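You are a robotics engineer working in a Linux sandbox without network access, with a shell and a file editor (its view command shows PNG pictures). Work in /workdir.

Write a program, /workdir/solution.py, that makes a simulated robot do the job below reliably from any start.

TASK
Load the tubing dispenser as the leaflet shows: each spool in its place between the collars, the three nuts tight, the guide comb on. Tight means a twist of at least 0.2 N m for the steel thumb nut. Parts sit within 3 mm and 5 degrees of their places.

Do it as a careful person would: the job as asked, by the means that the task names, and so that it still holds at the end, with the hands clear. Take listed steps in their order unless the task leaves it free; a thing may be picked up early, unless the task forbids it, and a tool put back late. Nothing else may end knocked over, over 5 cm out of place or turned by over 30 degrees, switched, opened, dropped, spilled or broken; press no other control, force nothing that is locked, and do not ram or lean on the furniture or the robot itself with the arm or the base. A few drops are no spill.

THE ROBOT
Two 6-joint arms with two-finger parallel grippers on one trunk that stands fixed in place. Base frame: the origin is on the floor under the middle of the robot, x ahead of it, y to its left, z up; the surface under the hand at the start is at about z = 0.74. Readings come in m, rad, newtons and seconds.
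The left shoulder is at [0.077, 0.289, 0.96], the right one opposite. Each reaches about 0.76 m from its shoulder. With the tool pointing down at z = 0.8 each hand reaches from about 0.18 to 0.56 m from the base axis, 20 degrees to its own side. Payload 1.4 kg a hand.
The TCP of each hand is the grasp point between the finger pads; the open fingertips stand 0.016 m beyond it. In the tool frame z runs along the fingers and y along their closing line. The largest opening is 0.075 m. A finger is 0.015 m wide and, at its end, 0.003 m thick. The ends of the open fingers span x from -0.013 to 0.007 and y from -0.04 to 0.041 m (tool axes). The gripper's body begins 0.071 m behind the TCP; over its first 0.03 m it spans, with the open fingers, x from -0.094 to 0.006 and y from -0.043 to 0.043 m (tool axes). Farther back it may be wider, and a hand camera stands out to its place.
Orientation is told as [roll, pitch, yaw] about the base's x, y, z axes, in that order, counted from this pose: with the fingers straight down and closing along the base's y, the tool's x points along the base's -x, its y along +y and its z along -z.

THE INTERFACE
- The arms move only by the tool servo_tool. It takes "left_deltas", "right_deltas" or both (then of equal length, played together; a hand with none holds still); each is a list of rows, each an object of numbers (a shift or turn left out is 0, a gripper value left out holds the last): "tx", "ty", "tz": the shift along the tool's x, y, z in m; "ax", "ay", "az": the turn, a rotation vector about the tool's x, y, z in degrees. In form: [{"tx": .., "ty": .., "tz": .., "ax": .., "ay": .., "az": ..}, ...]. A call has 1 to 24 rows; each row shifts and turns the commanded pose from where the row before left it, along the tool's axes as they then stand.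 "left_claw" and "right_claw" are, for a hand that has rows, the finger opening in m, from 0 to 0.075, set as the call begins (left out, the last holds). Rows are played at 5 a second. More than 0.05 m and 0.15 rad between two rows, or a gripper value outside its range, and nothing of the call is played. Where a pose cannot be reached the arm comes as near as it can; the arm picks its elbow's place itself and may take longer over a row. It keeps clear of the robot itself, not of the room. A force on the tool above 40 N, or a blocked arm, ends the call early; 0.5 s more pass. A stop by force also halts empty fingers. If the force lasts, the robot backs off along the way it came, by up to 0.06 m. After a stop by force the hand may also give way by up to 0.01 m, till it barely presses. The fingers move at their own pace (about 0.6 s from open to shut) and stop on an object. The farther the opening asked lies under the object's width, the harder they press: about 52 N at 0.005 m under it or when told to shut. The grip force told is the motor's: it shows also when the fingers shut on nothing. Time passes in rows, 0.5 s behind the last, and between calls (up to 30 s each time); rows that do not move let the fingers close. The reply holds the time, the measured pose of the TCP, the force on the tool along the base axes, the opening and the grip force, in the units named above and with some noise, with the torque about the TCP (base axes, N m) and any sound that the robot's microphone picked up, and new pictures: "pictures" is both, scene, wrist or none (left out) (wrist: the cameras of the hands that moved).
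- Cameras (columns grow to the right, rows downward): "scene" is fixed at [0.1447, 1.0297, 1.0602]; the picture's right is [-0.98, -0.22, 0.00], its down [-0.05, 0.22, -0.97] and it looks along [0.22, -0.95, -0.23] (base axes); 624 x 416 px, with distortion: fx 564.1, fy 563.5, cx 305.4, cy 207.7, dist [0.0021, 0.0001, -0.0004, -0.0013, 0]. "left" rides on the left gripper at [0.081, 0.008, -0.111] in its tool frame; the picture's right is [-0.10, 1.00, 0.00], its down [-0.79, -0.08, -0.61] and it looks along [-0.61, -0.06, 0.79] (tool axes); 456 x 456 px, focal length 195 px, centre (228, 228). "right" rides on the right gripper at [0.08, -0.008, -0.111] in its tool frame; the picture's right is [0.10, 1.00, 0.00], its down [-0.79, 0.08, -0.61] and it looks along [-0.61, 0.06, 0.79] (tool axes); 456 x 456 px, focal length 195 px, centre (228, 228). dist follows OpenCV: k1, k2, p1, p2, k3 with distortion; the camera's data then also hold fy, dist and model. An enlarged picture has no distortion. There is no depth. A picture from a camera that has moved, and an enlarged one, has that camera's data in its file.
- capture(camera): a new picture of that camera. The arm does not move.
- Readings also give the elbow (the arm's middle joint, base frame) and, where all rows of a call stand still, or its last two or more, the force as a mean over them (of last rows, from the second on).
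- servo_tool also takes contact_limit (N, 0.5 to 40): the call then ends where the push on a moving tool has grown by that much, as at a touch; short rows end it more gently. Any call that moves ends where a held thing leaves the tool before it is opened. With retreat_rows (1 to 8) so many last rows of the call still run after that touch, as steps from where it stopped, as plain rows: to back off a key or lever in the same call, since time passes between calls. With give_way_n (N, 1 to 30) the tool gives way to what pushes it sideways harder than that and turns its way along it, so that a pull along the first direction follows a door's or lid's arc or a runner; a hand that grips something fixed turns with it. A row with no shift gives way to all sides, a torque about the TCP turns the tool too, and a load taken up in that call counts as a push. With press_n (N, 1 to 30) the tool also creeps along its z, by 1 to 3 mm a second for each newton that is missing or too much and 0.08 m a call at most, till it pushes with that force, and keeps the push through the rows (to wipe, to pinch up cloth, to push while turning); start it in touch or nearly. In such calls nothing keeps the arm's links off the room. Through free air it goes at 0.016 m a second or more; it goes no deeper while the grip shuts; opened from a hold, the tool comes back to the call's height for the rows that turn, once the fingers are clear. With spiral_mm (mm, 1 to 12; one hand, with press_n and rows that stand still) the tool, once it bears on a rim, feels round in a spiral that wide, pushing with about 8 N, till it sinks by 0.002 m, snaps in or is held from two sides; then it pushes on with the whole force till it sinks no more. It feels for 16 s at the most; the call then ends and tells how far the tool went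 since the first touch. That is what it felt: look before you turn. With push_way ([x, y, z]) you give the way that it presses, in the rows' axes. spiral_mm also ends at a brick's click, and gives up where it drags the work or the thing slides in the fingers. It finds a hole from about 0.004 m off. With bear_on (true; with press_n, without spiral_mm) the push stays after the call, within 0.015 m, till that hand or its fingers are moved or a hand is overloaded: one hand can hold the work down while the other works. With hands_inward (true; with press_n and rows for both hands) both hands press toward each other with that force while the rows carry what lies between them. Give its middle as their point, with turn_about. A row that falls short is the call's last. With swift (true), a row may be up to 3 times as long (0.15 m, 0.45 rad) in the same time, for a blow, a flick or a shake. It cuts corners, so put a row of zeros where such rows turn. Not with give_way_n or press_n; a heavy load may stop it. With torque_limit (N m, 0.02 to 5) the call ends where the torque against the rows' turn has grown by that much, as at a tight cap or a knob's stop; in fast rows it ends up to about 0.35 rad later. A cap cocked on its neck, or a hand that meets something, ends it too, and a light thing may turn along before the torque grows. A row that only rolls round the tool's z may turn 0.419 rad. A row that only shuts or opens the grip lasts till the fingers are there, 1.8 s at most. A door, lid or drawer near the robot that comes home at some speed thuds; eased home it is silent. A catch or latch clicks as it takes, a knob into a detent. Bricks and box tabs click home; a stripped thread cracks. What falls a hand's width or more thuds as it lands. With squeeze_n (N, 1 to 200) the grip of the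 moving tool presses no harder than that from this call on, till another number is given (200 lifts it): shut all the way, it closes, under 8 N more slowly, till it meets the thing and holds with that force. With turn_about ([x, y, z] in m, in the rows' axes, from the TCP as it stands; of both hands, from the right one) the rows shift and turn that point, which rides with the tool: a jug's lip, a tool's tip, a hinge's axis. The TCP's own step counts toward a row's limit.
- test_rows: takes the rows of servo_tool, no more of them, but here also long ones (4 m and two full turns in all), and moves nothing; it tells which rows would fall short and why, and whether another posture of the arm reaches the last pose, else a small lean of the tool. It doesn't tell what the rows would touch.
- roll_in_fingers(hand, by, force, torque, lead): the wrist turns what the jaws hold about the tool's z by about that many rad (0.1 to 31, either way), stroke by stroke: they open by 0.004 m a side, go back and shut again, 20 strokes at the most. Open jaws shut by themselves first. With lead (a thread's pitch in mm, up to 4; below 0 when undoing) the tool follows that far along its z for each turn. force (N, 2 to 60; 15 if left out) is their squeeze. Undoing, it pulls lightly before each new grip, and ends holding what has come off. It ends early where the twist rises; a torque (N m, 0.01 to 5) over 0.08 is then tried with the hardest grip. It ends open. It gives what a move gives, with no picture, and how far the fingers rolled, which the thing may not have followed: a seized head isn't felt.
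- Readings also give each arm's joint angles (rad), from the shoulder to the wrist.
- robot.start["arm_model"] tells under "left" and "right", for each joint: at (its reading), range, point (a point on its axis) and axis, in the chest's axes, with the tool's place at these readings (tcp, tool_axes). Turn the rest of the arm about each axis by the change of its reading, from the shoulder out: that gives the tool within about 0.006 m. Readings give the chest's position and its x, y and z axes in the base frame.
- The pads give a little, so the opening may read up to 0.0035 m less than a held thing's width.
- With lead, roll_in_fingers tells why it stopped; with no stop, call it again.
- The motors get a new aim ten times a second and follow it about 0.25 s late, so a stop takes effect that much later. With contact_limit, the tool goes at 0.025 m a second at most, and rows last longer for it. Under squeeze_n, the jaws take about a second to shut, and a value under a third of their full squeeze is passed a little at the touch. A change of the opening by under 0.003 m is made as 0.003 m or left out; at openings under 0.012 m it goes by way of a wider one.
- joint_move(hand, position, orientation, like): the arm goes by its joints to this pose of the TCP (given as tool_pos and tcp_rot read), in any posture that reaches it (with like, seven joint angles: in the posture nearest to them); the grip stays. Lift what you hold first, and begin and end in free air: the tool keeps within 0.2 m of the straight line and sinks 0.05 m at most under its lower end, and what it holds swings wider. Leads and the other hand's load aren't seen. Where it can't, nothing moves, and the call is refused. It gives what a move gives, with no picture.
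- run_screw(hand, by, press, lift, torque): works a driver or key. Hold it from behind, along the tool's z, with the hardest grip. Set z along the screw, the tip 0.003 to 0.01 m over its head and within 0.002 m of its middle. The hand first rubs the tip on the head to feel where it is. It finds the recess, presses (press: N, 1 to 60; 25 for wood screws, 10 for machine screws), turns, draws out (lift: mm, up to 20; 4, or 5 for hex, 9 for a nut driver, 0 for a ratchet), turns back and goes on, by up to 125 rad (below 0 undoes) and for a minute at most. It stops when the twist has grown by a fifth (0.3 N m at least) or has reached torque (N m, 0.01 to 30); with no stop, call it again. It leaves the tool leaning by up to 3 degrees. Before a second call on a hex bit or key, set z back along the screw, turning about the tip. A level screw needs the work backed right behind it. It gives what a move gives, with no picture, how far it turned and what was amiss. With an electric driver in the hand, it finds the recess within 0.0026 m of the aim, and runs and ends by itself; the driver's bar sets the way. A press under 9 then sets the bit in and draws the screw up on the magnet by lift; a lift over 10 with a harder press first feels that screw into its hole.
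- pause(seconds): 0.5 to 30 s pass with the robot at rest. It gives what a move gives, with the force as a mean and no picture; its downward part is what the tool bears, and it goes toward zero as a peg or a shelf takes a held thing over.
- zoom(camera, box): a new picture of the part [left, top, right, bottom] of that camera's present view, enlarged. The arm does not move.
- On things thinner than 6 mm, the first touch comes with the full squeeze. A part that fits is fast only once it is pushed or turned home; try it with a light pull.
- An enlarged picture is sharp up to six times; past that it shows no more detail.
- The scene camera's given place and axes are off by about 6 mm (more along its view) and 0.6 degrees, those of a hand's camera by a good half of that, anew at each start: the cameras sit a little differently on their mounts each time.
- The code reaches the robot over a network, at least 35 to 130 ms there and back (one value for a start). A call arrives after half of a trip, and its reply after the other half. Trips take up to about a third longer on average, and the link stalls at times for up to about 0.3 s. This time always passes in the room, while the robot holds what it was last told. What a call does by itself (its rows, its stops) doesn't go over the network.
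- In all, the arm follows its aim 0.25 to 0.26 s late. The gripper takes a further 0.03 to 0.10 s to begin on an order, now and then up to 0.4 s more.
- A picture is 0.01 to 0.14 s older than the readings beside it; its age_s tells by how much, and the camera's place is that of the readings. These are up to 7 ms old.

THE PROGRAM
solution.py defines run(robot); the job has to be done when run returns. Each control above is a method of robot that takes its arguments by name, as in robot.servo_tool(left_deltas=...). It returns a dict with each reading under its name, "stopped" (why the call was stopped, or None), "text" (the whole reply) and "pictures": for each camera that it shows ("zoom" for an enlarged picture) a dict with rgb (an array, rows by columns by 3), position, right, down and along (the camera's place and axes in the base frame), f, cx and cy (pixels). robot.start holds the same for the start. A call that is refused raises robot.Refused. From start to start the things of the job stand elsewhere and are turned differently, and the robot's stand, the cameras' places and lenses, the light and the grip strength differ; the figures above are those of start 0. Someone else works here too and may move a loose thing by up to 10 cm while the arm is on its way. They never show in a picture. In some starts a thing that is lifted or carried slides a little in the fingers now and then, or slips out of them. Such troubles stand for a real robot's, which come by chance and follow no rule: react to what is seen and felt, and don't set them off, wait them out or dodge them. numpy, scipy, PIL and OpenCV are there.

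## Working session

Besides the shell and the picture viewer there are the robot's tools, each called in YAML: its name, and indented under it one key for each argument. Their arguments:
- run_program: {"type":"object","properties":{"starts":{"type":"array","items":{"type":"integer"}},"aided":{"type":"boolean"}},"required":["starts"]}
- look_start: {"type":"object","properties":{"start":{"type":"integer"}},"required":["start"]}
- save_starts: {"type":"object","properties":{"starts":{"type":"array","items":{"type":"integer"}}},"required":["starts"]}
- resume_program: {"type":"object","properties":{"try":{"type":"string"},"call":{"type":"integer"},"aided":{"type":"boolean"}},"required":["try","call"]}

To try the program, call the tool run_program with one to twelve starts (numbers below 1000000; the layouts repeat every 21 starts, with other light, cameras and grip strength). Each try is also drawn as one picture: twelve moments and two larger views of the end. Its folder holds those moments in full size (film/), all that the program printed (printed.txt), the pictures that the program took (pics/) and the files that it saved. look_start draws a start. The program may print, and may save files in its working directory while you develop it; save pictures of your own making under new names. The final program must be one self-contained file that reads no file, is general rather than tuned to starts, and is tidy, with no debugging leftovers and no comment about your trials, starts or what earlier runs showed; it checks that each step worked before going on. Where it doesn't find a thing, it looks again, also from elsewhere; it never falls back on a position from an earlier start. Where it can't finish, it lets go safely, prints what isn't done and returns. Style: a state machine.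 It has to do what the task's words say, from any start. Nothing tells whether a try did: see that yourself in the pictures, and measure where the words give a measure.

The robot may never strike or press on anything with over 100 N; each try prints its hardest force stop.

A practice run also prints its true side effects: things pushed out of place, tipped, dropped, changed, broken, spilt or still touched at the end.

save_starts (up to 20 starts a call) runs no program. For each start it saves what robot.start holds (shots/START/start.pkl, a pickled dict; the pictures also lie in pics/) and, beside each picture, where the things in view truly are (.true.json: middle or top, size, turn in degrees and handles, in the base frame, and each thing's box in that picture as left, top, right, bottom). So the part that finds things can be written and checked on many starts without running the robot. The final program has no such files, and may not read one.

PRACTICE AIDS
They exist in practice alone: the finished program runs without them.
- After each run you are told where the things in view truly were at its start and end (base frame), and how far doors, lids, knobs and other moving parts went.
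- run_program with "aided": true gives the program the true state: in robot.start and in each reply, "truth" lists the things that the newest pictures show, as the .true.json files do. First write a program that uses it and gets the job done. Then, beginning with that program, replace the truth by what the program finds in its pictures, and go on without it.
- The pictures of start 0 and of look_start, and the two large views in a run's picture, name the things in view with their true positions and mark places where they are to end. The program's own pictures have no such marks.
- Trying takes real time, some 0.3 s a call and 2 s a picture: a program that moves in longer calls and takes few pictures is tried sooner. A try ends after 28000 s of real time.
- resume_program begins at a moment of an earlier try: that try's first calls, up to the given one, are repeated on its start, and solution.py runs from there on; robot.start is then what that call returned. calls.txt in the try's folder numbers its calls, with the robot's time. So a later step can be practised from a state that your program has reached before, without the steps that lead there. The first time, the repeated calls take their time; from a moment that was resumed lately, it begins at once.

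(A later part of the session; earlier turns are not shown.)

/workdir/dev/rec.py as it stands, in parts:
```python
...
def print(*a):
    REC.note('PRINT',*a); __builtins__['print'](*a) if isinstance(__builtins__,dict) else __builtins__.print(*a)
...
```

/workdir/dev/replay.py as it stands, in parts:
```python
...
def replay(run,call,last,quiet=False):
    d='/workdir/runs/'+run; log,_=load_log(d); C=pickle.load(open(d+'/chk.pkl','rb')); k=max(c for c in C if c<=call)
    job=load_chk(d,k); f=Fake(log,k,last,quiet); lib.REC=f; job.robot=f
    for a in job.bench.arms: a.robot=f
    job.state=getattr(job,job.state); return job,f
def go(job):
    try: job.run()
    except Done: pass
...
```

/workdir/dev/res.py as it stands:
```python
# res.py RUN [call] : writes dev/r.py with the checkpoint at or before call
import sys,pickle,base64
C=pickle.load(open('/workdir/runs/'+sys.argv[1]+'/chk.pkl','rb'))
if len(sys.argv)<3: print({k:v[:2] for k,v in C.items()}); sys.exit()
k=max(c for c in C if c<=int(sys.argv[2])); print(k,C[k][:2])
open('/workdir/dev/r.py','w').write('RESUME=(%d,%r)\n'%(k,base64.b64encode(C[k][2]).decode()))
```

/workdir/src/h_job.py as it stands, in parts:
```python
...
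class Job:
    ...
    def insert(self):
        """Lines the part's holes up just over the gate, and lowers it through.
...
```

run_program:
  starts: [114,115,116,117,118,119,120,121,122,123,124,126]
  aided: true

```text
start 114: the program ran to its end; ended at 1655 s after 793 calls; force stops 0; side effects: none; picture: runs/047_start114/film.png
truly, at the start (base frame, m): brass foot collar middle [0.498, -0.128, 0.75], turned -109.0 degrees; brass foot collar middle [0.478, -0.187, 0.75], turned -109.0 degrees; brass foot collar middle [0.459, -0.246, 0.75], turned -109.0 degrees; black tubing spool middle [0.485, 0.445, 0.762], turned -29.0 degrees; red tubing spool middle [0.384, 0.371, 0.762], turned 171.0 degrees; blue tubing spool middle [0.572, 0.431, 0.762], turned 11.0 degrees; black spacer middle [0.557, -0.148, 0.753], turned -109.0 degrees; black spacer middle [0.537, -0.207, 0.753], turned -109.0 degrees; black spacer middle [0.517, -0.266, 0.753], turned -109.0 degrees; yellow tubing spool middle [0.558, 0.344, 0.762], turned -109.0 degrees; green tubing spool middle [0.398, 0.458, 0.762], turned -69.0 degrees; orange tubing spool middle [0.471, 0.358, 0.762], turned -149.0 degrees; white brake collar middle [0.616, -0.168, 0.75], turned -109.0 degrees; white brake collar middle [0.596, -0.227, 0.75], turned -109.0 degrees; white brake collar middle [0.576, -0.285, 0.75], turned -109.0 degrees; top bar middle [0.422, 0.113, 0.746], turned -95.0 degrees
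truly, at the end (base frame, m): brass foot collar middle [0.539, 0.12, 0.758], turned -86.0 degrees; brass foot collar middle [0.539, 0.207, 0.758], turned -70.0 degrees; brass foot collar middle [0.54, 0.031, 0.758], turned -80.0 degrees; black tubing spool middle [0.54, 0.208, 0.782], turned -59.0 degrees; red tubing spool middle [0.54, 0.119, 0.782], turned 137.0 degrees; blue tubing spool middle [0.539, 0.032, 0.782], turned -30.0 degrees; black spacer middle [0.54, 0.208, 0.809], turned -69.0 degrees; black spacer middle [0.539, 0.12, 0.809], turned -78.0 degrees; black spacer middle [0.54, 0.032, 0.809], turned -78.0 degrees; yellow tubing spool middle [0.54, 0.207, 0.836], turned -124.0 degrees; green tubing spool middle [0.54, 0.119, 0.836], turned -116.0 degrees; orange tubing spool middle [0.54, 0.032, 0.836], turned 173.0 degrees; white brake collar middle [0.539, 0.12, 0.86], turned -80.0 degrees; white brake collar middle [0.54, 0.207, 0.86], turned -32.0 degrees; white brake collar middle [0.539, 0.032, 0.86], turned -77.0 degrees; top bar middle [0.539, 0.12, 0.873], turned -90.0 degrees
Step 7: the spacer is not where it was.
The dispenser is loaded.
placed 20 tight 3 calls 793 real 2450 s

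start 115: the program ran to its end; ended at 1640 s after 700 calls; force stops 0; side effects: none; picture: runs/047_start115/film.png
truly, at the start (base frame, m): brass foot collar middle [0.465, -0.223, 0.75], turned -111.0 degrees; brass foot collar middle [0.442, -0.28, 0.75], turned -111.0 degrees; brass foot collar middle [0.419, -0.338, 0.75], turned -111.0 degrees; black tubing spool middle [0.366, 0.383, 0.762], turned -20.0 degrees; red tubing spool middle [0.278, 0.295, 0.762], turned -180.0 degrees; blue tubing spool middle [0.454, 0.383, 0.762], turned 20.0 degrees; black spacer middle [0.522, -0.245, 0.753], turned -111.0 degrees; black spacer middle [0.5, -0.303, 0.753], turned -111.0 degrees; black spacer middle [0.477, -0.361, 0.753], turned -111.0 degrees; yellow tubing spool middle [0.454, 0.295, 0.762], turned -100.0 degrees; green tubing spool middle [0.278, 0.383, 0.762], turned -60.0 degrees; orange tubing spool middle [0.366, 0.295, 0.762], turned -140.0 degrees; white brake collar middle [0.58, -0.268, 0.75], turned -111.0 degrees; white brake collar middle [0.557, -0.326, 0.75], turned -111.0 degrees; white brake collar middle [0.535, -0.383, 0.75], turned -111.0 degrees; top bar middle [0.319, -0.029, 0.746], turned 101.0 degrees
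truly, at the end (base frame, m): brass foot collar middle [0.44, 0.108, 0.758], turned -75.0 degrees; brass foot collar middle [0.44, 0.02, 0.758], turned -84.0 degrees; brass foot collar middle [0.438, -0.068, 0.758], turned -78.0 degrees; black tubing spool middle [0.439, 0.108, 0.782], turned -65.0 degrees; red tubing spool middle [0.439, 0.02, 0.782], turned 162.0 degrees; blue tubing spool middle [0.439, -0.068, 0.782], turned -33.0 degrees; black spacer middle [0.44, 0.02, 0.809], turned -78.0 degrees; black spacer middle [0.44, 0.108, 0.809], turned -65.0 degrees; black spacer middle [0.439, -0.068, 0.809], turned -72.0 degrees; yellow tubing spool middle [0.44, 0.108, 0.836], turned -128.0 degrees; green tubing spool middle [0.44, 0.02, 0.836], turned -160.0 degrees; orange tubing spool middle [0.439, -0.069, 0.836], turned 175.0 degrees; white brake collar middle [0.44, 0.02, 0.86], turned -74.0 degrees; white brake collar middle [0.439, -0.068, 0.86], turned -78.0 degrees; white brake collar middle [0.44, 0.108, 0.86], turned -55.0 degrees; top bar middle [0.439, 0.019, 0.873], turned 89.0 degrees
Step 2: the brass collar is not where it was.
Step 20: the left arm was stopped in row 21 (left hand): the held thing left the tool; the commanded pose is now the measured one.
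Step 20: the fingers did not get the nut.
The dispenser is loaded.
placed 20 tight 3 calls 700 real 2364 s

start 116: the program ran to its end; ended at 1635 s after 741 calls; force stops 0; side effects: none; picture: runs/047_start116/film.png
truly, at the start (base frame, m): brass foot collar middle [0.437, -0.207, 0.75], turned -96.0 degrees; brass foot collar middle [0.431, -0.269, 0.75], turned -96.0 degrees; brass foot collar middle [0.425, -0.331, 0.75], turned -96.0 degrees; black tubing spool middle [0.541, 0.392, 0.762], turned -15.0 degrees; red tubing spool middle [0.46, 0.297, 0.762], turned -175.0 degrees; blue tubing spool middle [0.629, 0.399, 0.762], turned 25.0 degrees; black spacer middle [0.499, -0.213, 0.753], turned -96.0 degrees; black spacer middle [0.493, -0.275, 0.753], turned -96.0 degrees; black spacer middle [0.487, -0.337, 0.753], turned -96.0 degrees; yellow tubing spool middle [0.636, 0.311, 0.762], turned -95.0 degrees; green tubing spool middle [0.453, 0.385, 0.762], turned -55.0 degrees; orange tubing spool middle [0.548, 0.304, 0.762], turned -135.0 degrees; white brake collar middle [0.561, -0.219, 0.75], turned -96.0 degrees; white brake collar middle [0.555, -0.281, 0.75], turned -96.0 degrees; white brake collar middle [0.548, -0.343, 0.75], turned -96.0 degrees; top bar middle [0.425, -0.023, 0.746], turned -80.0 degrees
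truly, at the end (base frame, m): brass foot collar middle [0.536, 0.02, 0.758], turned -72.0 degrees; black tubing spool middle [0.534, 0.108, 0.782], turned -46.0 degrees; red tubing spool middle [0.537, 0.02, 0.782], turned 157.0 degrees; blue tubing spool middle [0.54, -0.068, 0.782], turned 7.0 degrees; black spacer middle [0.533, 0.108, 0.809], turned -65.0 degrees; black spacer middle [0.537, 0.021, 0.809], turned -63.0 degrees; black spacer middle [0.539, -0.067, 0.809], turned -62.0 degrees; yellow tubing spool middle [0.533, 0.108, 0.836], turned -120.0 degrees; green tubing spool middle [0.536, 0.02, 0.836], turned -95.0 degrees; orange tubing spool middle [0.54, -0.067, 0.836], turned -171.0 degrees; white brake collar middle [0.533, 0.109, 0.86], turned -63.0 degrees; white brake collar middle [0.536, 0.021, 0.86], turned -62.0 degrees; white brake collar middle [0.54, -0.068, 0.86], turned -62.0 degrees; top bar middle [0.536, 0.02, 0.873], turned -88.0 degrees; tube guide comb middle [0.487, 0.019, 0.767], turned -88.0 degrees; steel thumb nut middle [0.534, 0.108, 0.887], turned -25.0 degrees
Step 2: the brass collar is not where it was.
The dispenser is loaded.
placed 20 tight 3 calls 741 real 2310 s

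start 117: the program ran to its end; ended at 567 s after 333 calls; force stops 0; side effects: td bar is still touched; picture: runs/047_start117/film.png
truly, at the start (base frame, m): brass foot collar middle [0.457, -0.225, 0.75], turned -70.0 degrees; brass foot collar middle [0.478, -0.283, 0.75], turned -70.0 degrees; brass foot collar middle [0.499, -0.341, 0.75], turned -70.0 degrees; black tubing spool middle [0.442, 0.377, 0.762], turned -17.0 degrees; red tubing spool middle [0.359, 0.284, 0.762], turned -177.0 degrees; blue tubing spool middle [0.53, 0.382, 0.762], turned 23.0 degrees; black spacer middle [0.515, -0.204, 0.753], turned -70.0 degrees; black spacer middle [0.536, -0.262, 0.753], turned -70.0 degrees; black spacer middle [0.557, -0.32, 0.753], turned -70.0 degrees; yellow tubing spool middle [0.535, 0.295, 0.762], turned -97.0 degrees; green tubing spool middle [0.354, 0.372, 0.762], turned -57.0 degrees; orange tubing spool middle [0.447, 0.289, 0.762], turned -137.0 degrees; white brake collar middle [0.574, -0.183, 0.75], turned -70.0 degrees; white brake collar middle [0.595, -0.241, 0.75], turned -70.0 degrees; white brake collar middle [0.615, -0.299, 0.75], turned -70.0 degrees; top bar middle [0.346, 0.059, 0.746], turned -88.0 degrees
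truly, at the end (base frame, m): brass foot collar middle [0.49, 0.158, 0.758], turned -39.0 degrees; brass foot collar middle [0.49, 0.07, 0.758], turned -25.0 degrees; brass foot collar middle [0.49, -0.018, 0.758], turned -32.0 degrees; black tubing spool middle [0.49, 0.157, 0.782], turned -47.0 degrees; red tubing spool middle [0.49, 0.069, 0.782], turned 158.0 degrees; blue tubing spool middle [0.489, -0.018, 0.782], turned -23.0 degrees; black spacer middle [0.49, 0.158, 0.809], turned -35.0 degrees; black spacer middle [0.49, -0.018, 0.809], turned -40.0 degrees; black spacer middle [0.491, 0.07, 0.809], turned -27.0 degrees; yellow tubing spool middle [0.49, 0.157, 0.836], turned -115.0 degrees; green tubing spool middle [0.49, 0.069, 0.836], turned -99.0 degrees; orange tubing spool middle [0.49, -0.018, 0.836], turned -172.0 degrees; white brake collar middle [0.49, 0.158, 0.86], turned -35.0 degrees; white brake collar middle [0.49, -0.018, 0.86], turned -42.0 degrees; white brake collar middle [0.491, 0.07, 0.86], turned -28.0 degrees; top bar middle [0.489, 0.071, 0.905], turned -89.0 degrees
 = np.linalg.svd(moves.reshape(2 * count, -1) / np.sqrt(count), full_matrices=False)
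                     ~~~~~~~~~~~~~^^^^^^^^^^^^^^^^^^^^^^^^^^^^^^^^^^^^^^^^^^^^^^^^^^^^^^^^^^^^^^^^^^^^
    u, s, vh = gufunc(a, signature=signature)
               ~~~~~~^^^^^^^^^^^^^^^^^^^^^^^^
    raise LinAlgError("SVD did not converge")
numpy.linalg.LinAlgError: SVD did not converge

placed 15 tight 0 calls 333 real 931 s

start 118: the program ran to its end; ended at 1556 s after 711 calls; force stops 0; side effects: none; picture: runs/047_start118/film.png
truly, at the start (base frame, m): brass foot collar middle [0.398, -0.138, 0.75], turned -103.0 degrees; brass foot collar middle [0.384, -0.198, 0.75], turned -103.0 degrees; brass foot collar middle [0.371, -0.259, 0.75], turned -103.0 degrees; black tubing spool middle [0.463, 0.379, 0.762], turned -25.0 degrees; red tubing spool middle [0.368, 0.299, 0.762], turned 175.0 degrees; blue tubing spool middle [0.551, 0.372, 0.762], turned 15.0 degrees; black spacer middle [0.459, -0.151, 0.753], turned -103.0 degrees; black spacer middle [0.445, -0.212, 0.753], turned -103.0 degrees; black spacer middle [0.431, -0.272, 0.753], turned -103.0 degrees; yellow tubing spool middle [0.543, 0.284, 0.762], turned -105.0 degrees; green tubing spool middle [0.376, 0.387, 0.762], turned -65.0 degrees; orange tubing spool middle [0.456, 0.292, 0.762], turned -145.0 degrees; white brake collar middle [0.519, -0.165, 0.75], turned -103.0 degrees; white brake collar middle [0.505, -0.226, 0.75], turned -103.0 degrees; white brake collar middle [0.492, -0.286, 0.75], turned -103.0 degrees; top bar middle [0.372, 0.067, 0.746], turned -88.0 degrees
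truly, at the end (base frame, m): brass foot collar middle [0.49, 0.158, 0.758], turned -68.0 degrees; brass foot collar middle [0.49, -0.018, 0.758], turned -85.0 degrees; brass foot collar middle [0.49, 0.07, 0.758], turned -70.0 degrees; black tubing spool middle [0.49, 0.158, 0.782], turned -55.0 degrees; red tubing spool middle [0.49, 0.07, 0.782], turned 147.0 degrees; blue tubing spool middle [0.49, -0.018, 0.782], turned -28.0 degrees; black spacer middle [0.49, 0.158, 0.809], turned -72.0 degrees; black spacer middle [0.49, 0.069, 0.809], turned -74.0 degrees; black spacer middle [0.49, -0.018, 0.809], turned -74.0 degrees; yellow tubing spool middle [0.49, 0.158, 0.836], turned -121.0 degrees; green tubing spool middle [0.49, 0.07, 0.836], turned -107.0 degrees; orange tubing spool middle [0.49, -0.018, 0.836], turned -180.0 degrees; white brake collar middle [0.49, -0.018, 0.86], turned -85.0 degrees; white brake collar middle [0.49, 0.158, 0.86], turned -64.0 degrees; white brake collar middle [0.49, 0.07, 0.86], turned -65.0 degrees; top bar middle [0.489, 0.07, 0.873], turned -90.0 degrees
Step 13: the white collar does not go on.
The dispenser is loaded.
placed 20 tight 3 calls 711 real 2238 s

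start 119: the program ran to its end; ended at 1630 s after 754 calls; force stops 0; side effects: none; picture: runs/047_start119/film.png
truly, at the start (base frame, m): brass foot collar middle [0.504, -0.204, 0.75], turned -88.0 degrees; brass foot collar middle [0.506, -0.266, 0.75], turned -88.0 degrees; brass foot collar middle [0.508, -0.328, 0.75], turned -88.0 degrees; black tubing spool middle [0.501, 0.416, 0.762], turned -16.0 degrees; red tubing spool middle [0.419, 0.322, 0.762], turned -176.0 degrees; blue tubing spool middle [0.588, 0.422, 0.762], turned 24.0 degrees; black spacer middle [0.566, -0.202, 0.753], turned -88.0 degrees; black spacer middle [0.568, -0.264, 0.753], turned -88.0 degrees; black spacer middle [0.57, -0.326, 0.753], turned -88.0 degrees; yellow tubing spool middle [0.594, 0.334, 0.762], turned -96.0 degrees; green tubing spool middle [0.413, 0.41, 0.762], turned -56.0 degrees; orange tubing spool middle [0.506, 0.328, 0.762], turned -136.0 degrees; white brake collar middle [0.628, -0.2, 0.75], turned -88.0 degrees; white brake collar middle [0.63, -0.262, 0.75], turned -88.0 degrees; white brake collar middle [0.632, -0.324, 0.75], turned -88.0 degrees; top bar middle [0.416, 0.111, 0.746], turned 92.0 degrees
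truly, at the end (base frame, m): brass foot collar middle [0.532, 0.156, 0.758], turned -55.0 degrees; brass foot collar middle [0.532, -0.02, 0.758], turned -61.0 degrees; black tubing spool middle [0.532, 0.156, 0.782], turned -48.0 degrees; red tubing spool middle [0.532, 0.068, 0.782], turned 154.0 degrees; blue tubing spool middle [0.532, -0.02, 0.782], turned -21.0 degrees; black spacer middle [0.533, 0.068, 0.809], turned -62.0 degrees; black spacer middle [0.533, -0.02, 0.809], turned -61.0 degrees; black spacer middle [0.532, 0.156, 0.809], turned -40.0 degrees; yellow tubing spool middle [0.532, 0.156, 0.836], turned -117.0 degrees; green tubing spool middle [0.533, 0.068, 0.836], turned -99.0 degrees; orange tubing spool middle [0.532, -0.019, 0.836], turned -169.0 degrees; white brake collar middle [0.532, 0.068, 0.86], turned -60.0 degrees; white brake collar middle [0.532, -0.02, 0.86], turned -61.0 degrees; white brake collar middle [0.532, 0.156, 0.86], turned -41.0 degrees; top bar middle [0.532, 0.069, 0.873], turned 90.0 degrees; tube guide comb middle [0.482, 0.068, 0.767], turned -90.0 degrees
Step 6: the spool is not under the fingers.
Step 17: the right hand does not get to its goal.
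Step 17: the right hand does not get to its goal.
The dispenser is loaded.
placed 20 tight 3 calls 754 real 2361 s

start 120: the program ran to its end; ended at 1669 s after 700 calls; force stops 0; side effects: none; picture: runs/047_start120/film.png
truly, at the start (base frame, m): brass foot collar middle [0.342, -0.181, 0.75], turned -73.0 degrees; brass foot collar middle [0.36, -0.24, 0.75], turned -73.0 degrees; brass foot collar middle [0.378, -0.299, 0.75], turned -73.0 degrees; black tubing spool middle [0.332, 0.462, 0.762], turned -9.0 degrees; red tubing spool middle [0.262, 0.359, 0.762], turned -169.0 degrees; blue tubing spool middle [0.418, 0.478, 0.762], turned 31.0 degrees; black spacer middle [0.401, -0.163, 0.753], turned -73.0 degrees; black spacer middle [0.419, -0.222, 0.753], turned -73.0 degrees; black spacer middle [0.437, -0.281, 0.753], turned -73.0 degrees; yellow tubing spool middle [0.435, 0.391, 0.762], turned -89.0 degrees; green tubing spool middle [0.245, 0.445, 0.762], turned -49.0 degrees; orange tubing spool middle [0.348, 0.375, 0.762], turned -129.0 degrees; white brake collar middle [0.46, -0.145, 0.75], turned -73.0 degrees; white brake collar middle [0.479, -0.204, 0.75], turned -73.0 degrees; white brake collar middle [0.497, -0.263, 0.75], turned -73.0 degrees; top bar middle [0.263, 0.073, 0.746], turned 82.0 degrees
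truly, at the end (base frame, m): brass foot collar middle [0.39, 0.208, 0.758], turned -20.0 degrees; brass foot collar middle [0.39, 0.12, 0.758], turned -32.0 degrees; black tubing spool middle [0.389, 0.208, 0.782], turned -56.0 degrees; red tubing spool middle [0.389, 0.12, 0.782], turned 99.0 degrees; blue tubing spool middle [0.39, 0.032, 0.782], turned -43.0 degrees; black spacer middle [0.389, 0.208, 0.809], turned -36.0 degrees; black spacer middle [0.39, 0.12, 0.809], turned -33.0 degrees; black spacer middle [0.389, 0.032, 0.809], turned -29.0 degrees; yellow tubing spool middle [0.39, 0.208, 0.836], turned -118.0 degrees; green tubing spool middle [0.39, 0.119, 0.836], turned -143.0 degrees; orange tubing spool middle [0.389, 0.032, 0.836], turned 179.0 degrees; white brake collar middle [0.39, 0.208, 0.86], turned -39.0 degrees; white brake collar middle [0.39, 0.12, 0.86], turned -33.0 degrees; white brake collar middle [0.389, 0.032, 0.86], turned -32.0 degrees; top bar middle [0.389, 0.119, 0.873], turned 90.0 degrees; tube guide comb middle [0.339, 0.12, 0.767], turned 90.0 degrees
Step 16: the right arm was stopped in row 7 (right hand): the held thing left the tool; the commanded pose is now the measured one.
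Step 18: the right arm was stopped in row 5 (right hand): the held thing left the tool; the commanded pose is now the measured one.
The dispenser is loaded.
placed 20 tight 3 calls 700 real 2441 s

start 121: the program ran to its end; ended at 1712 s after 793 calls; force stops 0; side effects: none; picture: runs/047_start121/film.png
truly, at the start (base frame, m): brass foot collar middle [0.437, -0.273, 0.75], turned -64.0 degrees; brass foot collar middle [0.464, -0.329, 0.75], turned -64.0 degrees; brass foot collar middle [0.491, -0.384, 0.75], turned -64.0 degrees; black tubing spool middle [0.577, 0.39, 0.762], turned -13.0 degrees; red tubing spool middle [0.5, 0.292, 0.762], turned -173.0 degrees; blue tubing spool middle [0.664, 0.4, 0.762], turned 27.0 degrees; black spacer middle [0.492, -0.246, 0.753], turned -64.0 degrees; black spacer middle [0.52, -0.301, 0.753], turned -64.0 degrees; black spacer middle [0.547, -0.357, 0.753], turned -64.0 degrees; yellow tubing spool middle [0.675, 0.313, 0.762], turned -93.0 degrees; green tubing spool middle [0.49, 0.38, 0.762], turned -53.0 degrees; orange tubing spool middle [0.587, 0.303, 0.762], turned -133.0 degrees; white brake collar middle [0.548, -0.219, 0.75], turned -64.0 degrees; white brake collar middle [0.575, -0.274, 0.75], turned -64.0 degrees; white brake collar middle [0.602, -0.33, 0.75], turned -64.0 degrees; top bar middle [0.47, 0.024, 0.746], turned -96.0 degrees
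truly, at the end (base frame, m): brass foot collar middle [0.589, 0.107, 0.758], turned -31.0 degrees; brass foot collar middle [0.587, 0.02, 0.758], turned -29.0 degrees; black tubing spool middle [0.59, 0.108, 0.782], turned -43.0 degrees; red tubing spool middle [0.588, 0.02, 0.782], turned 160.0 degrees; blue tubing spool middle [0.586, -0.068, 0.782], turned 2.0 degrees; black spacer middle [0.587, 0.02, 0.809], turned -52.0 degrees; black spacer middle [0.59, 0.107, 0.809], turned -28.0 degrees; black spacer middle [0.586, -0.068, 0.809], turned -34.0 degrees; yellow tubing spool middle [0.59, 0.107, 0.836], turned -115.0 degrees; green tubing spool middle [0.588, 0.02, 0.836], turned -93.0 degrees; orange tubing spool middle [0.586, -0.068, 0.836], turned -169.0 degrees; white brake collar middle [0.59, 0.107, 0.86], turned -33.0 degrees; white brake collar middle [0.588, 0.02, 0.86], turned -38.0 degrees; white brake collar middle [0.586, -0.068, 0.86], turned -39.0 degrees; top bar middle [0.587, 0.019, 0.873], turned -91.0 degrees; tube guide comb middle [0.538, 0.02, 0.767], turned -91.0 degrees
Step 1: the left hand does not get to its goal.
Step 4: no black spool is to be found.
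Step 5: the spool is not where it was.
The dispenser is loaded.
placed 20 tight 3 calls 793 real 2510 s

start 122: the program ran to its end; ended at 1660 s after 789 calls; force stops 0; side effects: none; picture: runs/047_start122/film.png
truly, at the start (base frame, m): brass foot collar middle [0.439, -0.273, 0.75], turned -77.0 degrees; brass foot collar middle [0.453, -0.334, 0.75], turned -77.0 degrees; brass foot collar middle [0.467, -0.394, 0.75], turned -77.0 degrees; black tubing spool middle [0.428, 0.374, 0.762], turned -11.0 degrees; red tubing spool middle [0.354, 0.273, 0.762], turned -171.0 degrees; blue tubing spool middle [0.515, 0.387, 0.762], turned 29.0 degrees; black spacer middle [0.5, -0.26, 0.753], turned -77.0 degrees; black spacer middle [0.514, -0.32, 0.753], turned -77.0 degrees; black spacer middle [0.527, -0.381, 0.753], turned -77.0 degrees; yellow tubing spool middle [0.528, 0.3, 0.762], turned -91.0 degrees; green tubing spool middle [0.341, 0.36, 0.762], turned -51.0 degrees; orange tubing spool middle [0.441, 0.287, 0.762], turned -131.0 degrees; white brake collar middle [0.56, -0.246, 0.75], turned -77.0 degrees; white brake collar middle [0.574, -0.307, 0.75], turned -77.0 degrees; white brake collar middle [0.588, -0.367, 0.75], turned -77.0 degrees; top bar middle [0.36, 0.073, 0.746], turned -96.0 degrees
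truly, at the end (base frame, m): brass foot collar middle [0.486, 0.02, 0.758], turned -30.0 degrees; brass foot collar middle [0.488, -0.068, 0.758], turned -39.0 degrees; black tubing spool middle [0.483, 0.108, 0.782], turned -44.0 degrees; red tubing spool middle [0.486, 0.02, 0.782], turned 163.0 degrees; blue tubing spool middle [0.488, -0.067, 0.782], turned -21.0 degrees; black spacer middle [0.483, 0.109, 0.809], turned -37.0 degrees; black spacer middle [0.486, 0.021, 0.809], turned -35.0 degrees; black spacer middle [0.489, -0.067, 0.809], turned -39.0 degrees; yellow tubing spool middle [0.483, 0.108, 0.836], turned -113.0 degrees; green tubing spool middle [0.486, 0.02, 0.836], turned -93.0 degrees; orange tubing spool middle [0.488, -0.068, 0.836], turned -168.0 degrees; white brake collar middle [0.483, 0.108, 0.86], turned -38.0 degrees; white brake collar middle [0.488, -0.067, 0.86], turned -46.0 degrees; white brake collar middle [0.485, 0.021, 0.86], turned -32.0 degrees; top bar middle [0.485, 0.021, 0.873], turned -88.0 degrees; tube guide comb middle [0.435, 0.019, 0.767], turned -88.0 degrees
Step 16: the bar does not go on.
Step 16: the bar does not go on.
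The dispenser is loaded.
placed 20 tight 3 calls 789 real 2388 s

start 123: the program ran to its end; ended at 1512 s after 674 calls; force stops 0; side effects: none; picture: runs/047_start123/film.png
truly, at the start (base frame, m): brass foot collar middle [0.393, -0.199, 0.75], turned -96.0 degrees; brass foot collar middle [0.386, -0.261, 0.75], turned -96.0 degrees; brass foot collar middle [0.379, -0.322, 0.75], turned -96.0 degrees; black tubing spool middle [0.529, 0.399, 0.762], turned -41.0 degrees; red tubing spool middle [0.415, 0.347, 0.762], turned 159.0 degrees; blue tubing spool middle [0.611, 0.368, 0.762], turned -1.0 degrees; black spacer middle [0.454, -0.206, 0.753], turned -96.0 degrees; black spacer middle [0.448, -0.267, 0.753], turned -96.0 degrees; black spacer middle [0.441, -0.329, 0.753], turned -96.0 degrees; yellow tubing spool middle [0.58, 0.285, 0.762], turned -121.0 degrees; green tubing spool middle [0.446, 0.43, 0.762], turned -81.0 degrees; orange tubing spool middle [0.497, 0.316, 0.762], turned -161.0 degrees; white brake collar middle [0.516, -0.212, 0.75], turned -96.0 degrees; white brake collar middle [0.509, -0.274, 0.75], turned -96.0 degrees; white brake collar middle [0.502, -0.336, 0.75], turned -96.0 degrees; top bar middle [0.431, -0.002, 0.746], turned -95.0 degrees
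truly, at the end (base frame, m): brass foot collar middle [0.539, 0.108, 0.758], turned -61.0 degrees; brass foot collar middle [0.541, -0.068, 0.758], turned -79.0 degrees; brass foot collar middle [0.54, 0.02, 0.758], turned -59.0 degrees; black tubing spool middle [0.539, 0.108, 0.782], turned -74.0 degrees; red tubing spool middle [0.54, 0.02, 0.782], turned 116.0 degrees; blue tubing spool middle [0.54, -0.068, 0.782], turned -35.0 degrees; black spacer middle [0.54, 0.108, 0.809], turned -61.0 degrees; black spacer middle [0.54, -0.068, 0.809], turned -75.0 degrees; black spacer middle [0.54, 0.02, 0.809], turned -59.0 degrees; yellow tubing spool middle [0.54, 0.108, 0.836], turned -140.0 degrees; green tubing spool middle [0.54, 0.02, 0.836], turned -130.0 degrees; orange tubing spool middle [0.541, -0.068, 0.836], turned 160.0 degrees; white brake collar middle [0.54, -0.068, 0.86], turned -87.0 degrees; white brake collar middle [0.54, 0.02, 0.86], turned -67.0 degrees; white brake collar middle [0.54, 0.108, 0.86], turned -52.0 degrees; top bar middle [0.539, 0.02, 0.873], turned -90.0 degrees
Step 7: the spacer is not where it was.
The dispenser is loaded.
placed 20 tight 3 calls 674 real 2278 s

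start 124: the program ran to its end; ended at 1712 s after 789 calls; force stops 0; side effects: none; picture: runs/047_start124/film.png
truly, at the start (base frame, m): brass foot collar middle [0.442, -0.069, 0.75], turned -84.0 degrees; brass foot collar middle [0.449, -0.131, 0.75], turned -84.0 degrees; brass foot collar middle [0.456, -0.192, 0.75], turned -84.0 degrees; black tubing spool middle [0.489, 0.547, 0.762], turned -34.0 degrees; red tubing spool middle [0.382, 0.483, 0.762], turned 166.0 degrees; blue tubing spool middle [0.574, 0.525, 0.762], turned 6.0 degrees; black spacer middle [0.504, -0.062, 0.753], turned -84.0 degrees; black spacer middle [0.51, -0.124, 0.753], turned -84.0 degrees; black spacer middle [0.517, -0.186, 0.753], turned -84.0 degrees; yellow tubing spool middle [0.552, 0.44, 0.762], turned -114.0 degrees; green tubing spool middle [0.403, 0.569, 0.762], turned -74.0 degrees; orange tubing spool middle [0.467, 0.462, 0.762], turned -154.0 degrees; white brake collar middle [0.565, -0.056, 0.75], turned -84.0 degrees; white brake collar middle [0.572, -0.117, 0.75], turned -84.0 degrees; white brake collar middle [0.579, -0.179, 0.75], turned -84.0 degrees; top bar middle [0.373, 0.242, 0.746], turned -100.0 degrees
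truly, at the end (base frame, m): brass foot collar middle [0.489, 0.17, 0.758], turned -56.0 degrees; brass foot collar middle [0.489, 0.258, 0.758], turned -41.0 degrees; brass foot collar middle [0.489, 0.082, 0.758], turned -59.0 degrees; black tubing spool middle [0.489, 0.258, 0.782], turned -60.0 degrees; red tubing spool middle [0.489, 0.17, 0.782], turned 120.0 degrees; blue tubing spool middle [0.488, 0.082, 0.782], turned -44.0 degrees; black spacer middle [0.488, 0.258, 0.809], turned -51.0 degrees; black spacer middle [0.489, 0.17, 0.809], turned -52.0 degrees; black spacer middle [0.489, 0.082, 0.809], turned -57.0 degrees; yellow tubing spool middle [0.489, 0.258, 0.836], turned -136.0 degrees; green tubing spool middle [0.489, 0.17, 0.836], turned -129.0 degrees; orange tubing spool middle [0.489, 0.082, 0.836], turned 161.0 degrees; white brake collar middle [0.489, 0.257, 0.86], turned -55.0 degrees; white brake collar middle [0.489, 0.17, 0.86], turned -62.0 degrees; white brake collar middle [0.489, 0.082, 0.86], turned -55.0 degrees; top bar middle [0.489, 0.17, 0.873], turned -90.0 degrees
Step 8: the spacer is not where it was.
Step 20: the left arm was stopped in row 23 (left hand): the held thing left the tool; the commanded pose is now the measured one.
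Step 20: the left arm was stopped in row 16 (left hand): the held thing left the tool; the commanded pose is now the measured one.
The dispenser is loaded.
placed 20 tight 3 calls 789 real 2429 s

start 126: the program ran to its end; ended at 1630 s after 689 calls; force stops 0; side effects: none; picture: runs/047_start126/film.png
truly, at the start (base frame, m): brass foot collar middle [0.287, -0.171, 0.75], turned -86.0 degrees; brass foot collar middle [0.291, -0.232, 0.75], turned -86.0 degrees; brass foot collar middle [0.295, -0.294, 0.75], turned -86.0 degrees; black tubing spool middle [0.357, 0.417, 0.762], turned -23.0 degrees; red tubing spool middle [0.265, 0.333, 0.762], turned 177.0 degrees; blue tubing spool middle [0.445, 0.413, 0.762], turned 17.0 degrees; black spacer middle [0.349, -0.166, 0.753], turned -86.0 degrees; black spacer middle [0.353, -0.228, 0.753], turned -86.0 degrees; black spacer middle [0.357, -0.29, 0.753], turned -86.0 degrees; yellow tubing spool middle [0.441, 0.325, 0.762], turned -103.0 degrees; green tubing spool middle [0.269, 0.421, 0.762], turned -63.0 degrees; orange tubing spool middle [0.353, 0.329, 0.762], turned -143.0 degrees; white brake collar middle [0.41, -0.162, 0.75], turned -86.0 degrees; white brake collar middle [0.415, -0.224, 0.75], turned -86.0 degrees; white brake collar middle [0.419, -0.286, 0.75], turned -86.0 degrees; top bar middle [0.276, 0.112, 0.746], turned 95.0 degrees
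truly, at the end (base frame, m): brass foot collar middle [0.39, 0.07, 0.758], turned -55.0 degrees; brass foot collar middle [0.389, -0.019, 0.758], turned -83.0 degrees; black tubing spool middle [0.39, 0.158, 0.782], turned -68.0 degrees; red tubing spool middle [0.39, 0.07, 0.782], turned 81.0 degrees; blue tubing spool middle [0.389, -0.019, 0.782], turned -44.0 degrees; black spacer middle [0.39, 0.158, 0.809], turned -48.0 degrees; black spacer middle [0.389, 0.07, 0.809], turned -59.0 degrees; black spacer middle [0.39, -0.018, 0.809], turned -48.0 degrees; yellow tubing spool middle [0.39, 0.158, 0.836], turned -130.0 degrees; green tubing spool middle [0.39, 0.07, 0.836], turned -170.0 degrees; orange tubing spool middle [0.39, -0.019, 0.836], turned 166.0 degrees; white brake collar middle [0.39, 0.158, 0.86], turned -55.0 degrees; white brake collar middle [0.389, 0.069, 0.86], turned -51.0 degrees; white brake collar middle [0.39, -0.018, 0.86], turned -48.0 degrees; top bar middle [0.39, 0.069, 0.873], turned 90.0 degrees; tube guide comb middle [0.34, 0.07, 0.767], turned -90.0 degrees
Step 20: the left arm was stopped in row 23 (left hand): the held thing left the tool; the commanded pose is now the measured one.
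The dispenser is loaded.
placed 20 tight 3 calls 689 real 2428 s
```

```bash
cd /workdir; tail -25 runs/047_start117/notes.txt | cut -c1-200; python3 dev/res.py 047_start117 | tail -c 300; cat dev/replay.py | head -40
```

```text
[321]    way (0, 1) 0.02
[322]    way (0, 1) 0.02
[324]    fit bar 0.99/155 | space 0.25/4
[324]    confirm bar [99.4]
[326]    fit bar 0.99/155 | 
[326]    confirm bar [99.4]
[327]    land [0.1 0.5] high [-0.3]
[327] == pick 15
[330]    fit bar 0.91/148 | 
[330]    confirm bar [90.5]
[330]    slid 1 [0.8 0.2]
[330] == carry 15
[330]    way (0, 34, 1) 0.02
[332]    fit base 0.72/68 brass collar 0.00/0 brass collar 0.00/0 brass collar 0.00/0 spool 0.51/49 spool 0.94/33 spool 0.65/37 spacer 0.00/0 spacer 0.00/0 spacer 0.00/0 spool 0.62/16 spool 0.00/0 spo
[332]    confirm base [72.1]
[332] == insert 15
[333] PRINT  = np.linalg.svd(moves.reshape(2 * count, -1) / np.sqrt(count), full_matrices=False)
                     ~~~~~~~~~~~~~^^^^^^^^^^^^^^^^^^^^^^^^^^^^^^^^^^^^^^^^^^^^^^^^^^^^^^^^^^^^^^^^^^^^
    u, s, vh = gufunc(a, signature=signature)
               ~~~~~~^^^^^^^^^^^^^^^^^^^^^^^^
    raise LinAlgError("SVD did not converge")
numpy.linalg.LinAlgError: SVD did not converge

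 202: ('approach', 9), 212: ('carry', 9), 221: ('approach', 10), 230: ('carry', 10), 239: ('approach', 11), 248: ('carry', 11), 259: ('approach', 12), 269: ('carry', 12), 278: ('approach', 13), 287: ('carry', 13), 300: ('approach', 14), 309: ('carry', 14), 320: ('approach', 15), 330: ('carry', 15)}
# replay(run, call): job at the checkpoint, wired to a robot that gives the logged replies
import sys; sys.path.insert(0,'/workdir/dev')
import lib
from lib import *
class Done(Exception): pass
class Fake:
    class Refused(Exception): pass
    def __init__(s,log,k,last,quiet=False): s.log,s.k,s.last=log,k,last; s.notes=[]; s.state=''; s.quiet=quiet
    def n(s): return s.k
    def load(s,a): return None
    def note(s,*a):
        if not s.quiet: print('[%d]'%s.k,*a)
    def __getattr__(s,n):
        if n.startswith('__'): raise AttributeError(n)
        def g(**kw):
            if s.k>=s.last: raise Done()
            s.k+=1; name,_,r=s.log[s.k]
            assert name==n,(s.k,name,n)
            r=dict(r); r['pictures']={k:with_rgb(p) for k,p in r.get('pictures',{}).items()}
            return r
        return g
def replay(run,call,last,quiet=False):
    d='/workdir/runs/'+run; log,_=load_log(d); C=pickle.load(open(d+'/chk.pkl','rb')); k=max(c for c in C if c<=call)
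    job=load_chk(d,k); f=Fake(log,k,last,quiet); lib.REC=f; job.robot=f
    for a in job.bench.arms: a.robot=f
    job.state=getattr(job,job.state); return job,f
def go(job):
    try: job.run()
    except Done: pass
def model(view,things,others,k=2):
    im=cv2.resize(view.rgb,None,fx=k,fy=k,interpolation=cv2.INTER_CUBIC); e=Edges(view,things,others)
    for u,v in e.pixels: cv2.circle(im,(int((u+.5)*k),int((v+.5)*k)),1,(0,255,0),-1)
    return im
```

```bash
cd /workdir; for s in 118 122; do echo "--- $s"; grep -n "PRINT Step" runs/047_start$s/notes.txt | cut -c1-100; done; n=$(grep -n "PRINT Step 13" runs/047_start118/notes.txt | head -1 | cut -d: -f1); sed -n "$((n-75)),$((n+45))p" runs/047_start118/notes.txt | grep -v "fit \|way\|confirm" | cut -c1-150
```

```text
--- 118
483:[307] PRINT Step 13: the white collar does not go on.
--- 122
586:[379] PRINT Step 16: the bar does not go on.
664:[446] PRINT Step 16: the bar does not go on.
[254]    land [0.4 0.2] high [0.2]
[254] == pick 12
[257]    slid 1 [0.2 0.1]
[257] == carry 12
[259] == insert 12
[260]    slid 1 [0.3 0.1]
[261]    land [ 1.1 -0.5] high [1.]
[262]    sunk -3.29 [ 0.5 -1.3] [0.0, -1.5, 4.2]
[263] == insert 12
[264]    slid 1 [0.2 0.2]
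[265]    land [0.  0.4] high [0.3]
[266]    slid 1 [0.  0.1]
[267]    land [ 0.1 -0. ] high [-0.6]
[268]    sunk -1.94 [-0.3 -0.6] [1.8, 1.1, -0.1]
[269] == insert 12
[270]    slid 1 [0.2 0.1]
[271]    land [ 0.4 -0.1] high [-0.2]
[272]    slid 1 [0.2 0.2]
[273]    land [0.5 0.4] high [-1.5]
[274]    sunk -4.57 [0.7 0.5] [0.6, 0.1, 1.1]
[275] == insert 12
[276]    slid 1 [0.  0.2]
[277]    land [ 0.2 -0.9] high [0.8]
[278]    slid 1 [0.1 0.3]
[279]    land [0.7 1. ] high [-0.9]
[280]    sunk -2.56 [-0.5 -0.4] [-2.2, -0.4, 2.2]
[281] == insert 12
[282]    slid 1 [0.1 0.3]
[283]    land [-0.4 -0.4] high [2.7]
[285]    land [-1.5 -1.1] high [2.5]
[287]    land [0.7 0.4] high [-2.6]
[288]    slid 1 [0.  0.1]
[289]    land [1.6 0. ] high [0.]
[291]    land [-1.2  1.6] high [1.1]
[293]    land [ 0.8 -0.3] high [-4.2]
[295]    land [-1.1 -0.5] high [2.6]
[296]    sunk -2.36 [-1.5 -1. ] [-2.3, -1.3, 8.5]
[297] == insert 12
[298]    slid 1 [0.1 0.1]
[299]    land [-0.4  0.2] high [-1.4]
[300]    slid 1 [0.1 0.1]
[301]    land [0.9 0.7] high [-4.4]
[303]    land [ 0.9 -0.6] high [3.]
[305]    land [-0.7  0.3] high [-0.5]
[306]    sunk -2.94 [-1.2 -0.5] [-1.4, -1.5, 6.3]
[307] PRINT Step 13: the white collar does not go on.
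[307] == recover 12
[308] == search 12
[308] == carry 12
[310] == insert 12
[311]    slid 1 [0.1 0.2]
[312]    land [1.  0.7] high [-0.5]
[313]    sunk -10.64 [0.4 0. ] [-0.8, 0.2, 0.3]
[314]    low 0.00 0.70 [0.3, -0.3, 1.1]
[314] == release 12
[316] == check 12
[317] == next_step 13
[317] == choose 13
[317] == approach 13 white collar right tilt 35 merit 1.09 seat  lean 0 0.00
[323]    land [0.6 0.2] high [0.4]
[323] == pick 13
[326]    slid 1 [0.3 0.1]
[326] == carry 13
[328] == insert 13
[329]    slid 1 [0.1 0.1]
[330]    land [-0.1 -1.2] high [-0.6]
[331]    sunk -7.59 [-0.4  0.9] [0.8, 0.1, 0.8]
[332]    low 0.00 0.59 [0.1, 0.1, 1.6]
[332] == release 13
[334] == check 13
```

```bash
cd /workdir; cat > tmp/r1.py <<'E'
import sys; sys.path.insert(0,'/workdir/dev')
from replay import *
svd=np.linalg.svd
def s2(a,**k):
    print('svd',a.shape,np.isfinite(a).all(),np.abs(a).max(),(np.abs(a).sum(0)>0).sum(), np.abs(a[a!=0]).min())
    return svd(a,**k)
np.linalg.svd=s2
job,f=replay('047_start117',330,333)
go(job)
E
python3 tmp/r1.py 2>&1 | cut -c1-200 | tail; grep -n "svd\|cholesky\|linalg.inv\|linalg.solve" src/*.py | cut -c1-170
```

```text
[330]    way (0, 34, 1) 0.018
svd (628, 216) True 0.18513179558333548 178 8.964697358278742e-24
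[332]    confirm base [72.05]
svd (296, 216) True 0.9387544086709114 184 1.3183291393841843e-26
svd (1198, 216) True 0.028726478223059883 208 5.050832179218051e-25
svd (296, 216) True 0.938754200286709 184 1.3096869778168368e-26
svd (1004, 216) True 0.031379363814387724 208 5.5132973977063825e-25
[333]    confirm bar [95.24]
[333]    slid 1 [0.25 0.16]
src/c_belief.py:107:        q += levers @ np.linalg.solve(levers.T @ levers + 0.01 * np.eye(3), reply[self.name + "_tool_pos"] - pose[:3, 3])
src/d_vision.py:144:        root = np.linalg.cholesky(self.belief.cov)
src/d_vision.py:149:        _, sizes, ways = np.linalg.svd(moves.reshape(2 * count, -1) / np.sqrt(count), full_matrices=False)
src/d_vision.py:170:        prior = np.linalg.inv(self.belief.cov)
src/d_vision.py:183:                step = np.linalg.solve(information, jacobian.T @ (weights * misses) - prior @ total)
src/d_vision.py:208:                cov = np.linalg.inv(information)
```

```bash
cd /workdir; sed -n "490,720p" runs/047_start122/notes.txt | grep -v "fit \|way\|confirm\|slid 1\|== insert" | cut -c1-150
```

```text
[302]    land [-0.1 -0.8] high [0.4]
[303]    sunk -10.92 [-0.3 -0.5] [0.3, 0.3, 1.6]
[304]    low 0.00 0.23 [0.4, 0.6, 0.7]
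[304] == release 14
[306] == check 14
[307] == next_step 15
[307] == choose 15
[307] == approach 15 bar left tilt 32 merit 0.76 seat  lean 0 -5.51
[314]    land [-0.4  0.7] high [0.1]
[314] == pick 15
[317] == carry 15
[321]    land [ 0.5 -0.9 -0.1 -0.9] high [-1.3 -0.4]
[323]    land [-0.   0.8  0.3  0.8] high [-0.5 -0.4]
[324]    sunk -0.75 [0.3 0.6 0.9 0.6] [1.2, 0.4, 6.5]
[327]    land [ 0.5 -0.5  0.4 -0.5] high [1.  1.1]
[329]    land [ 1.1 -1.9  2.  -1.9] high [-4.4 -2.8]
[331]    land [ 0.6 -0.2  0.6 -0.2] high [1.9 2.4]
[332]    sunk -0.12 [ 0.2 -0.1  0.3 -0.1] [3.6, -1.2, 4.4]
[335]    land [ 1.6 -0.9  1.6 -0.9] high [-0.5  0.1]
[337]    land [-1.4 -0.  -1.5 -0. ] high [0.8 1.1]
[339]    land [ 0.6 -0.1  0.8 -0.1] high [-1.1 -0.8]
[341]    land [ 1.7 -1.6  1.9 -1.6] high [-1.3  0.2]
[343]    land [-0.2  0.3  0.   0.3] high [ 0.1 -0. ]
[344]    sunk 0.43 [-0.2  0.3  0.3  0.3] [1.5, -0.9, 1.8]
[347]    land [ 1.1 -1.1  0.6 -1.1] high [0.4 1.1]
[349]    land [-0.4  0.9 -0.1  0.9] high [4.8 4.5]
[351]    land [-0.  -0.6 -0.  -0.6] high [-0.1  0.6]
[353]    land [-0.6 -0.5  0.6 -0.5] high [-1.2 -0.9]
[354]    sunk -0.42 [ 0.1 -0.9  1.2 -0.9] [3.4, -1.2, 3.3]
[357]    land [ 0.9 -0.3  1.1 -0.3] high [2.  2.5]
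[359]    land [ 0.2  0.2 -0.3  0.2] high [-0.1  0.2]
[361]    land [1.  0.4 0.5 0.4] high [-0.3 -0.5]
[363]    land [-0.3 -0.6  0.2 -0.6] high [1.8 2.3]
[364]    sunk -0.91 [ 0.1 -1.5  0.7 -1.5] [3.5, -1.2, 3.5]
[367]    land [ 0.3 -0.   0.3 -0. ] high [1.7 1.7]
[369]    land [ 0.3 -1.6  0.5 -1.6] high [-3.4 -2.7]
[371]    land [1.1 0.2 1.1 0.2] high [2.7 2.9]
[373]    land [ 1.5 -0.6  1.4 -0.6] high [-0.7  0.1]
[375]    land [-0.9  1.3 -0.6  1.3] high [0.8 0.6]
[377]    land [-0.1  0.4 -0.5  0.4] high [0.6 0.5]
[378]    sunk 0.10 [ 0.3  0.4 -0.2  0.4] [3.0, -1.4, 3.2]
[379] PRINT Step 16: the bar does not go on.
[379] == recover 15
[380] == search 15
[380] == carry 15
[384]    land [ 0.4 -0.4  0.7 -0.4] high [-1.2 -0.4]
[385]    sunk -0.00 [ 1.2 -0.4  1.4 -0.4] [2.8, -1.0, 2.2]
[388]    land [ 0.4 -0.3  0.4 -0.3] high [0.6 0.7]
[390]    land [ 3.  -1.4  3.2 -1.4] high [-1.2 -0. ]
[392]    land [-0.6 -0.5 -0.5 -0.5] high [-1.1 -0.4]
[393]    sunk -1.01 [-1.1 -0.3 -1.  -0.3] [1.7, 0.7, 6.8]
[396]    land [ 0.7 -0.5  0.7 -0.5] high [2.6 2.8]
[398]    land [ 1.1 -1.   1.3 -1. ] high [-1.6 -0.6]
[400]    land [-0.  -0.3  0.2 -0.3] high [-2.2 -1.7]
[402]    land [ 2.5 -1.   2.  -1. ] high [-3.  -2.1]
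[404]    land [-0.8 -0.3 -0.4 -0.3] high [-2.1 -1.3]
[405]    sunk -0.92 [-1.6  0.2 -1.3  0.2] [0.6, -0.2, 5.8]
[408]    land [ 1.4 -0.9  1.5 -0.9] high [-1.6 -0.4]
[410]    land [0.2 0.1 0.1 0.1] high [2.7 2.6]
[412]    land [ 0.8 -0.2  1.1 -0.2] high [-3.4 -3. ]
[414]    land [ 0.1 -0.1 -0.4 -0.1] high [-0.3  0.4]
[416]    land [-0.2 -0.2  0.4 -0.1] high [-1.9 -1.7]
[417]    sunk 0.64 [-0.8  0.3 -0.2  0.3] [5.6, -0.6, 3.5]
[420]    land [1.1 0.3 1.  0.3] high [-3.5 -2.6]
[422]    land [-0.1 -0.3  0.  -0.3] high [3.9 4.1]
[424]    land [-0.7 -0.  -1.  -0. ] high [2.  1.6]
[426]    land [ 0.4 -0.6  0.7 -0.6] high [-3.6 -2.9]
[428]    land [ 0.2 -0.1  0.1 -0.1] high [4.1 4.2]
[430]    land [ 0.1 -0.8  0.2 -0.8] high [-2.7 -2. ]
[432]    land [-0.   0.6  0.1  0.6] high [1.8 1.9]
[433]    sunk -1.30 [0.1 0.7 0.4 0.7] [1.6, 1.6, 6.3]
[436]    land [ 0.8 -1.6  1.1 -1.6] high [-2.7 -1.5]
[438]    land [0.4 0.2 0.8 0.2] high [-0.9 -1.2]
[440]    land [ 2.5 -1.2  2.7 -1.2] high [-3.3 -2.2]
[442]    land [-0.3  0.2 -0.7  0.2] high [-3.4 -3.1]
[444]    land [-0.1  0.  -0.5  0. ] high [1.9 2.3]
[445]    sunk -0.98 [0.3 0.2 0.4 0.2] [3.6, -0.3, 7.6]
[446] PRINT Step 16: the bar does not go on.
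[446] == recover 15
[447] == put_back 15
[452] == choose 15
[452] == approach 15 bar right tilt 40 merit 0.73 seat  lean 0 -6.95
[459]    land [1.  1.3] high [-1.3]
[459] == pick 15
[462] == carry 15
[466]    land [-0.2  1.2  0.6  1.2] high [-0.5  0.2]
[468]    land [0.7 0.6 0.8 0.6] high [-1.3 -0.6]
[470]    land [ 1.1 -0.7  0.5 -0.7] high [-0.8 -0.7]
[472]    land [1.  0.1 0.7 0.1] high [-0.1  1.1]
[473]    sunk -10.63 [-0.1 -0.4 -0.4 -0.4] [0.2, 0.8, 0.0]
[474]    low 0.00 0.18 [2.6, 1.7, -1.6]
[474] == release 15
[476] == check 15
[477] == next_step 16
[477] == choose 16
[477] == approach 16 nut right tilt 50 merit 1.01 seat  lean 0 0.00
[483]    land [-0.7  0.4] high [-0.2]
[483] == pick 16
[486] == carry 16
```

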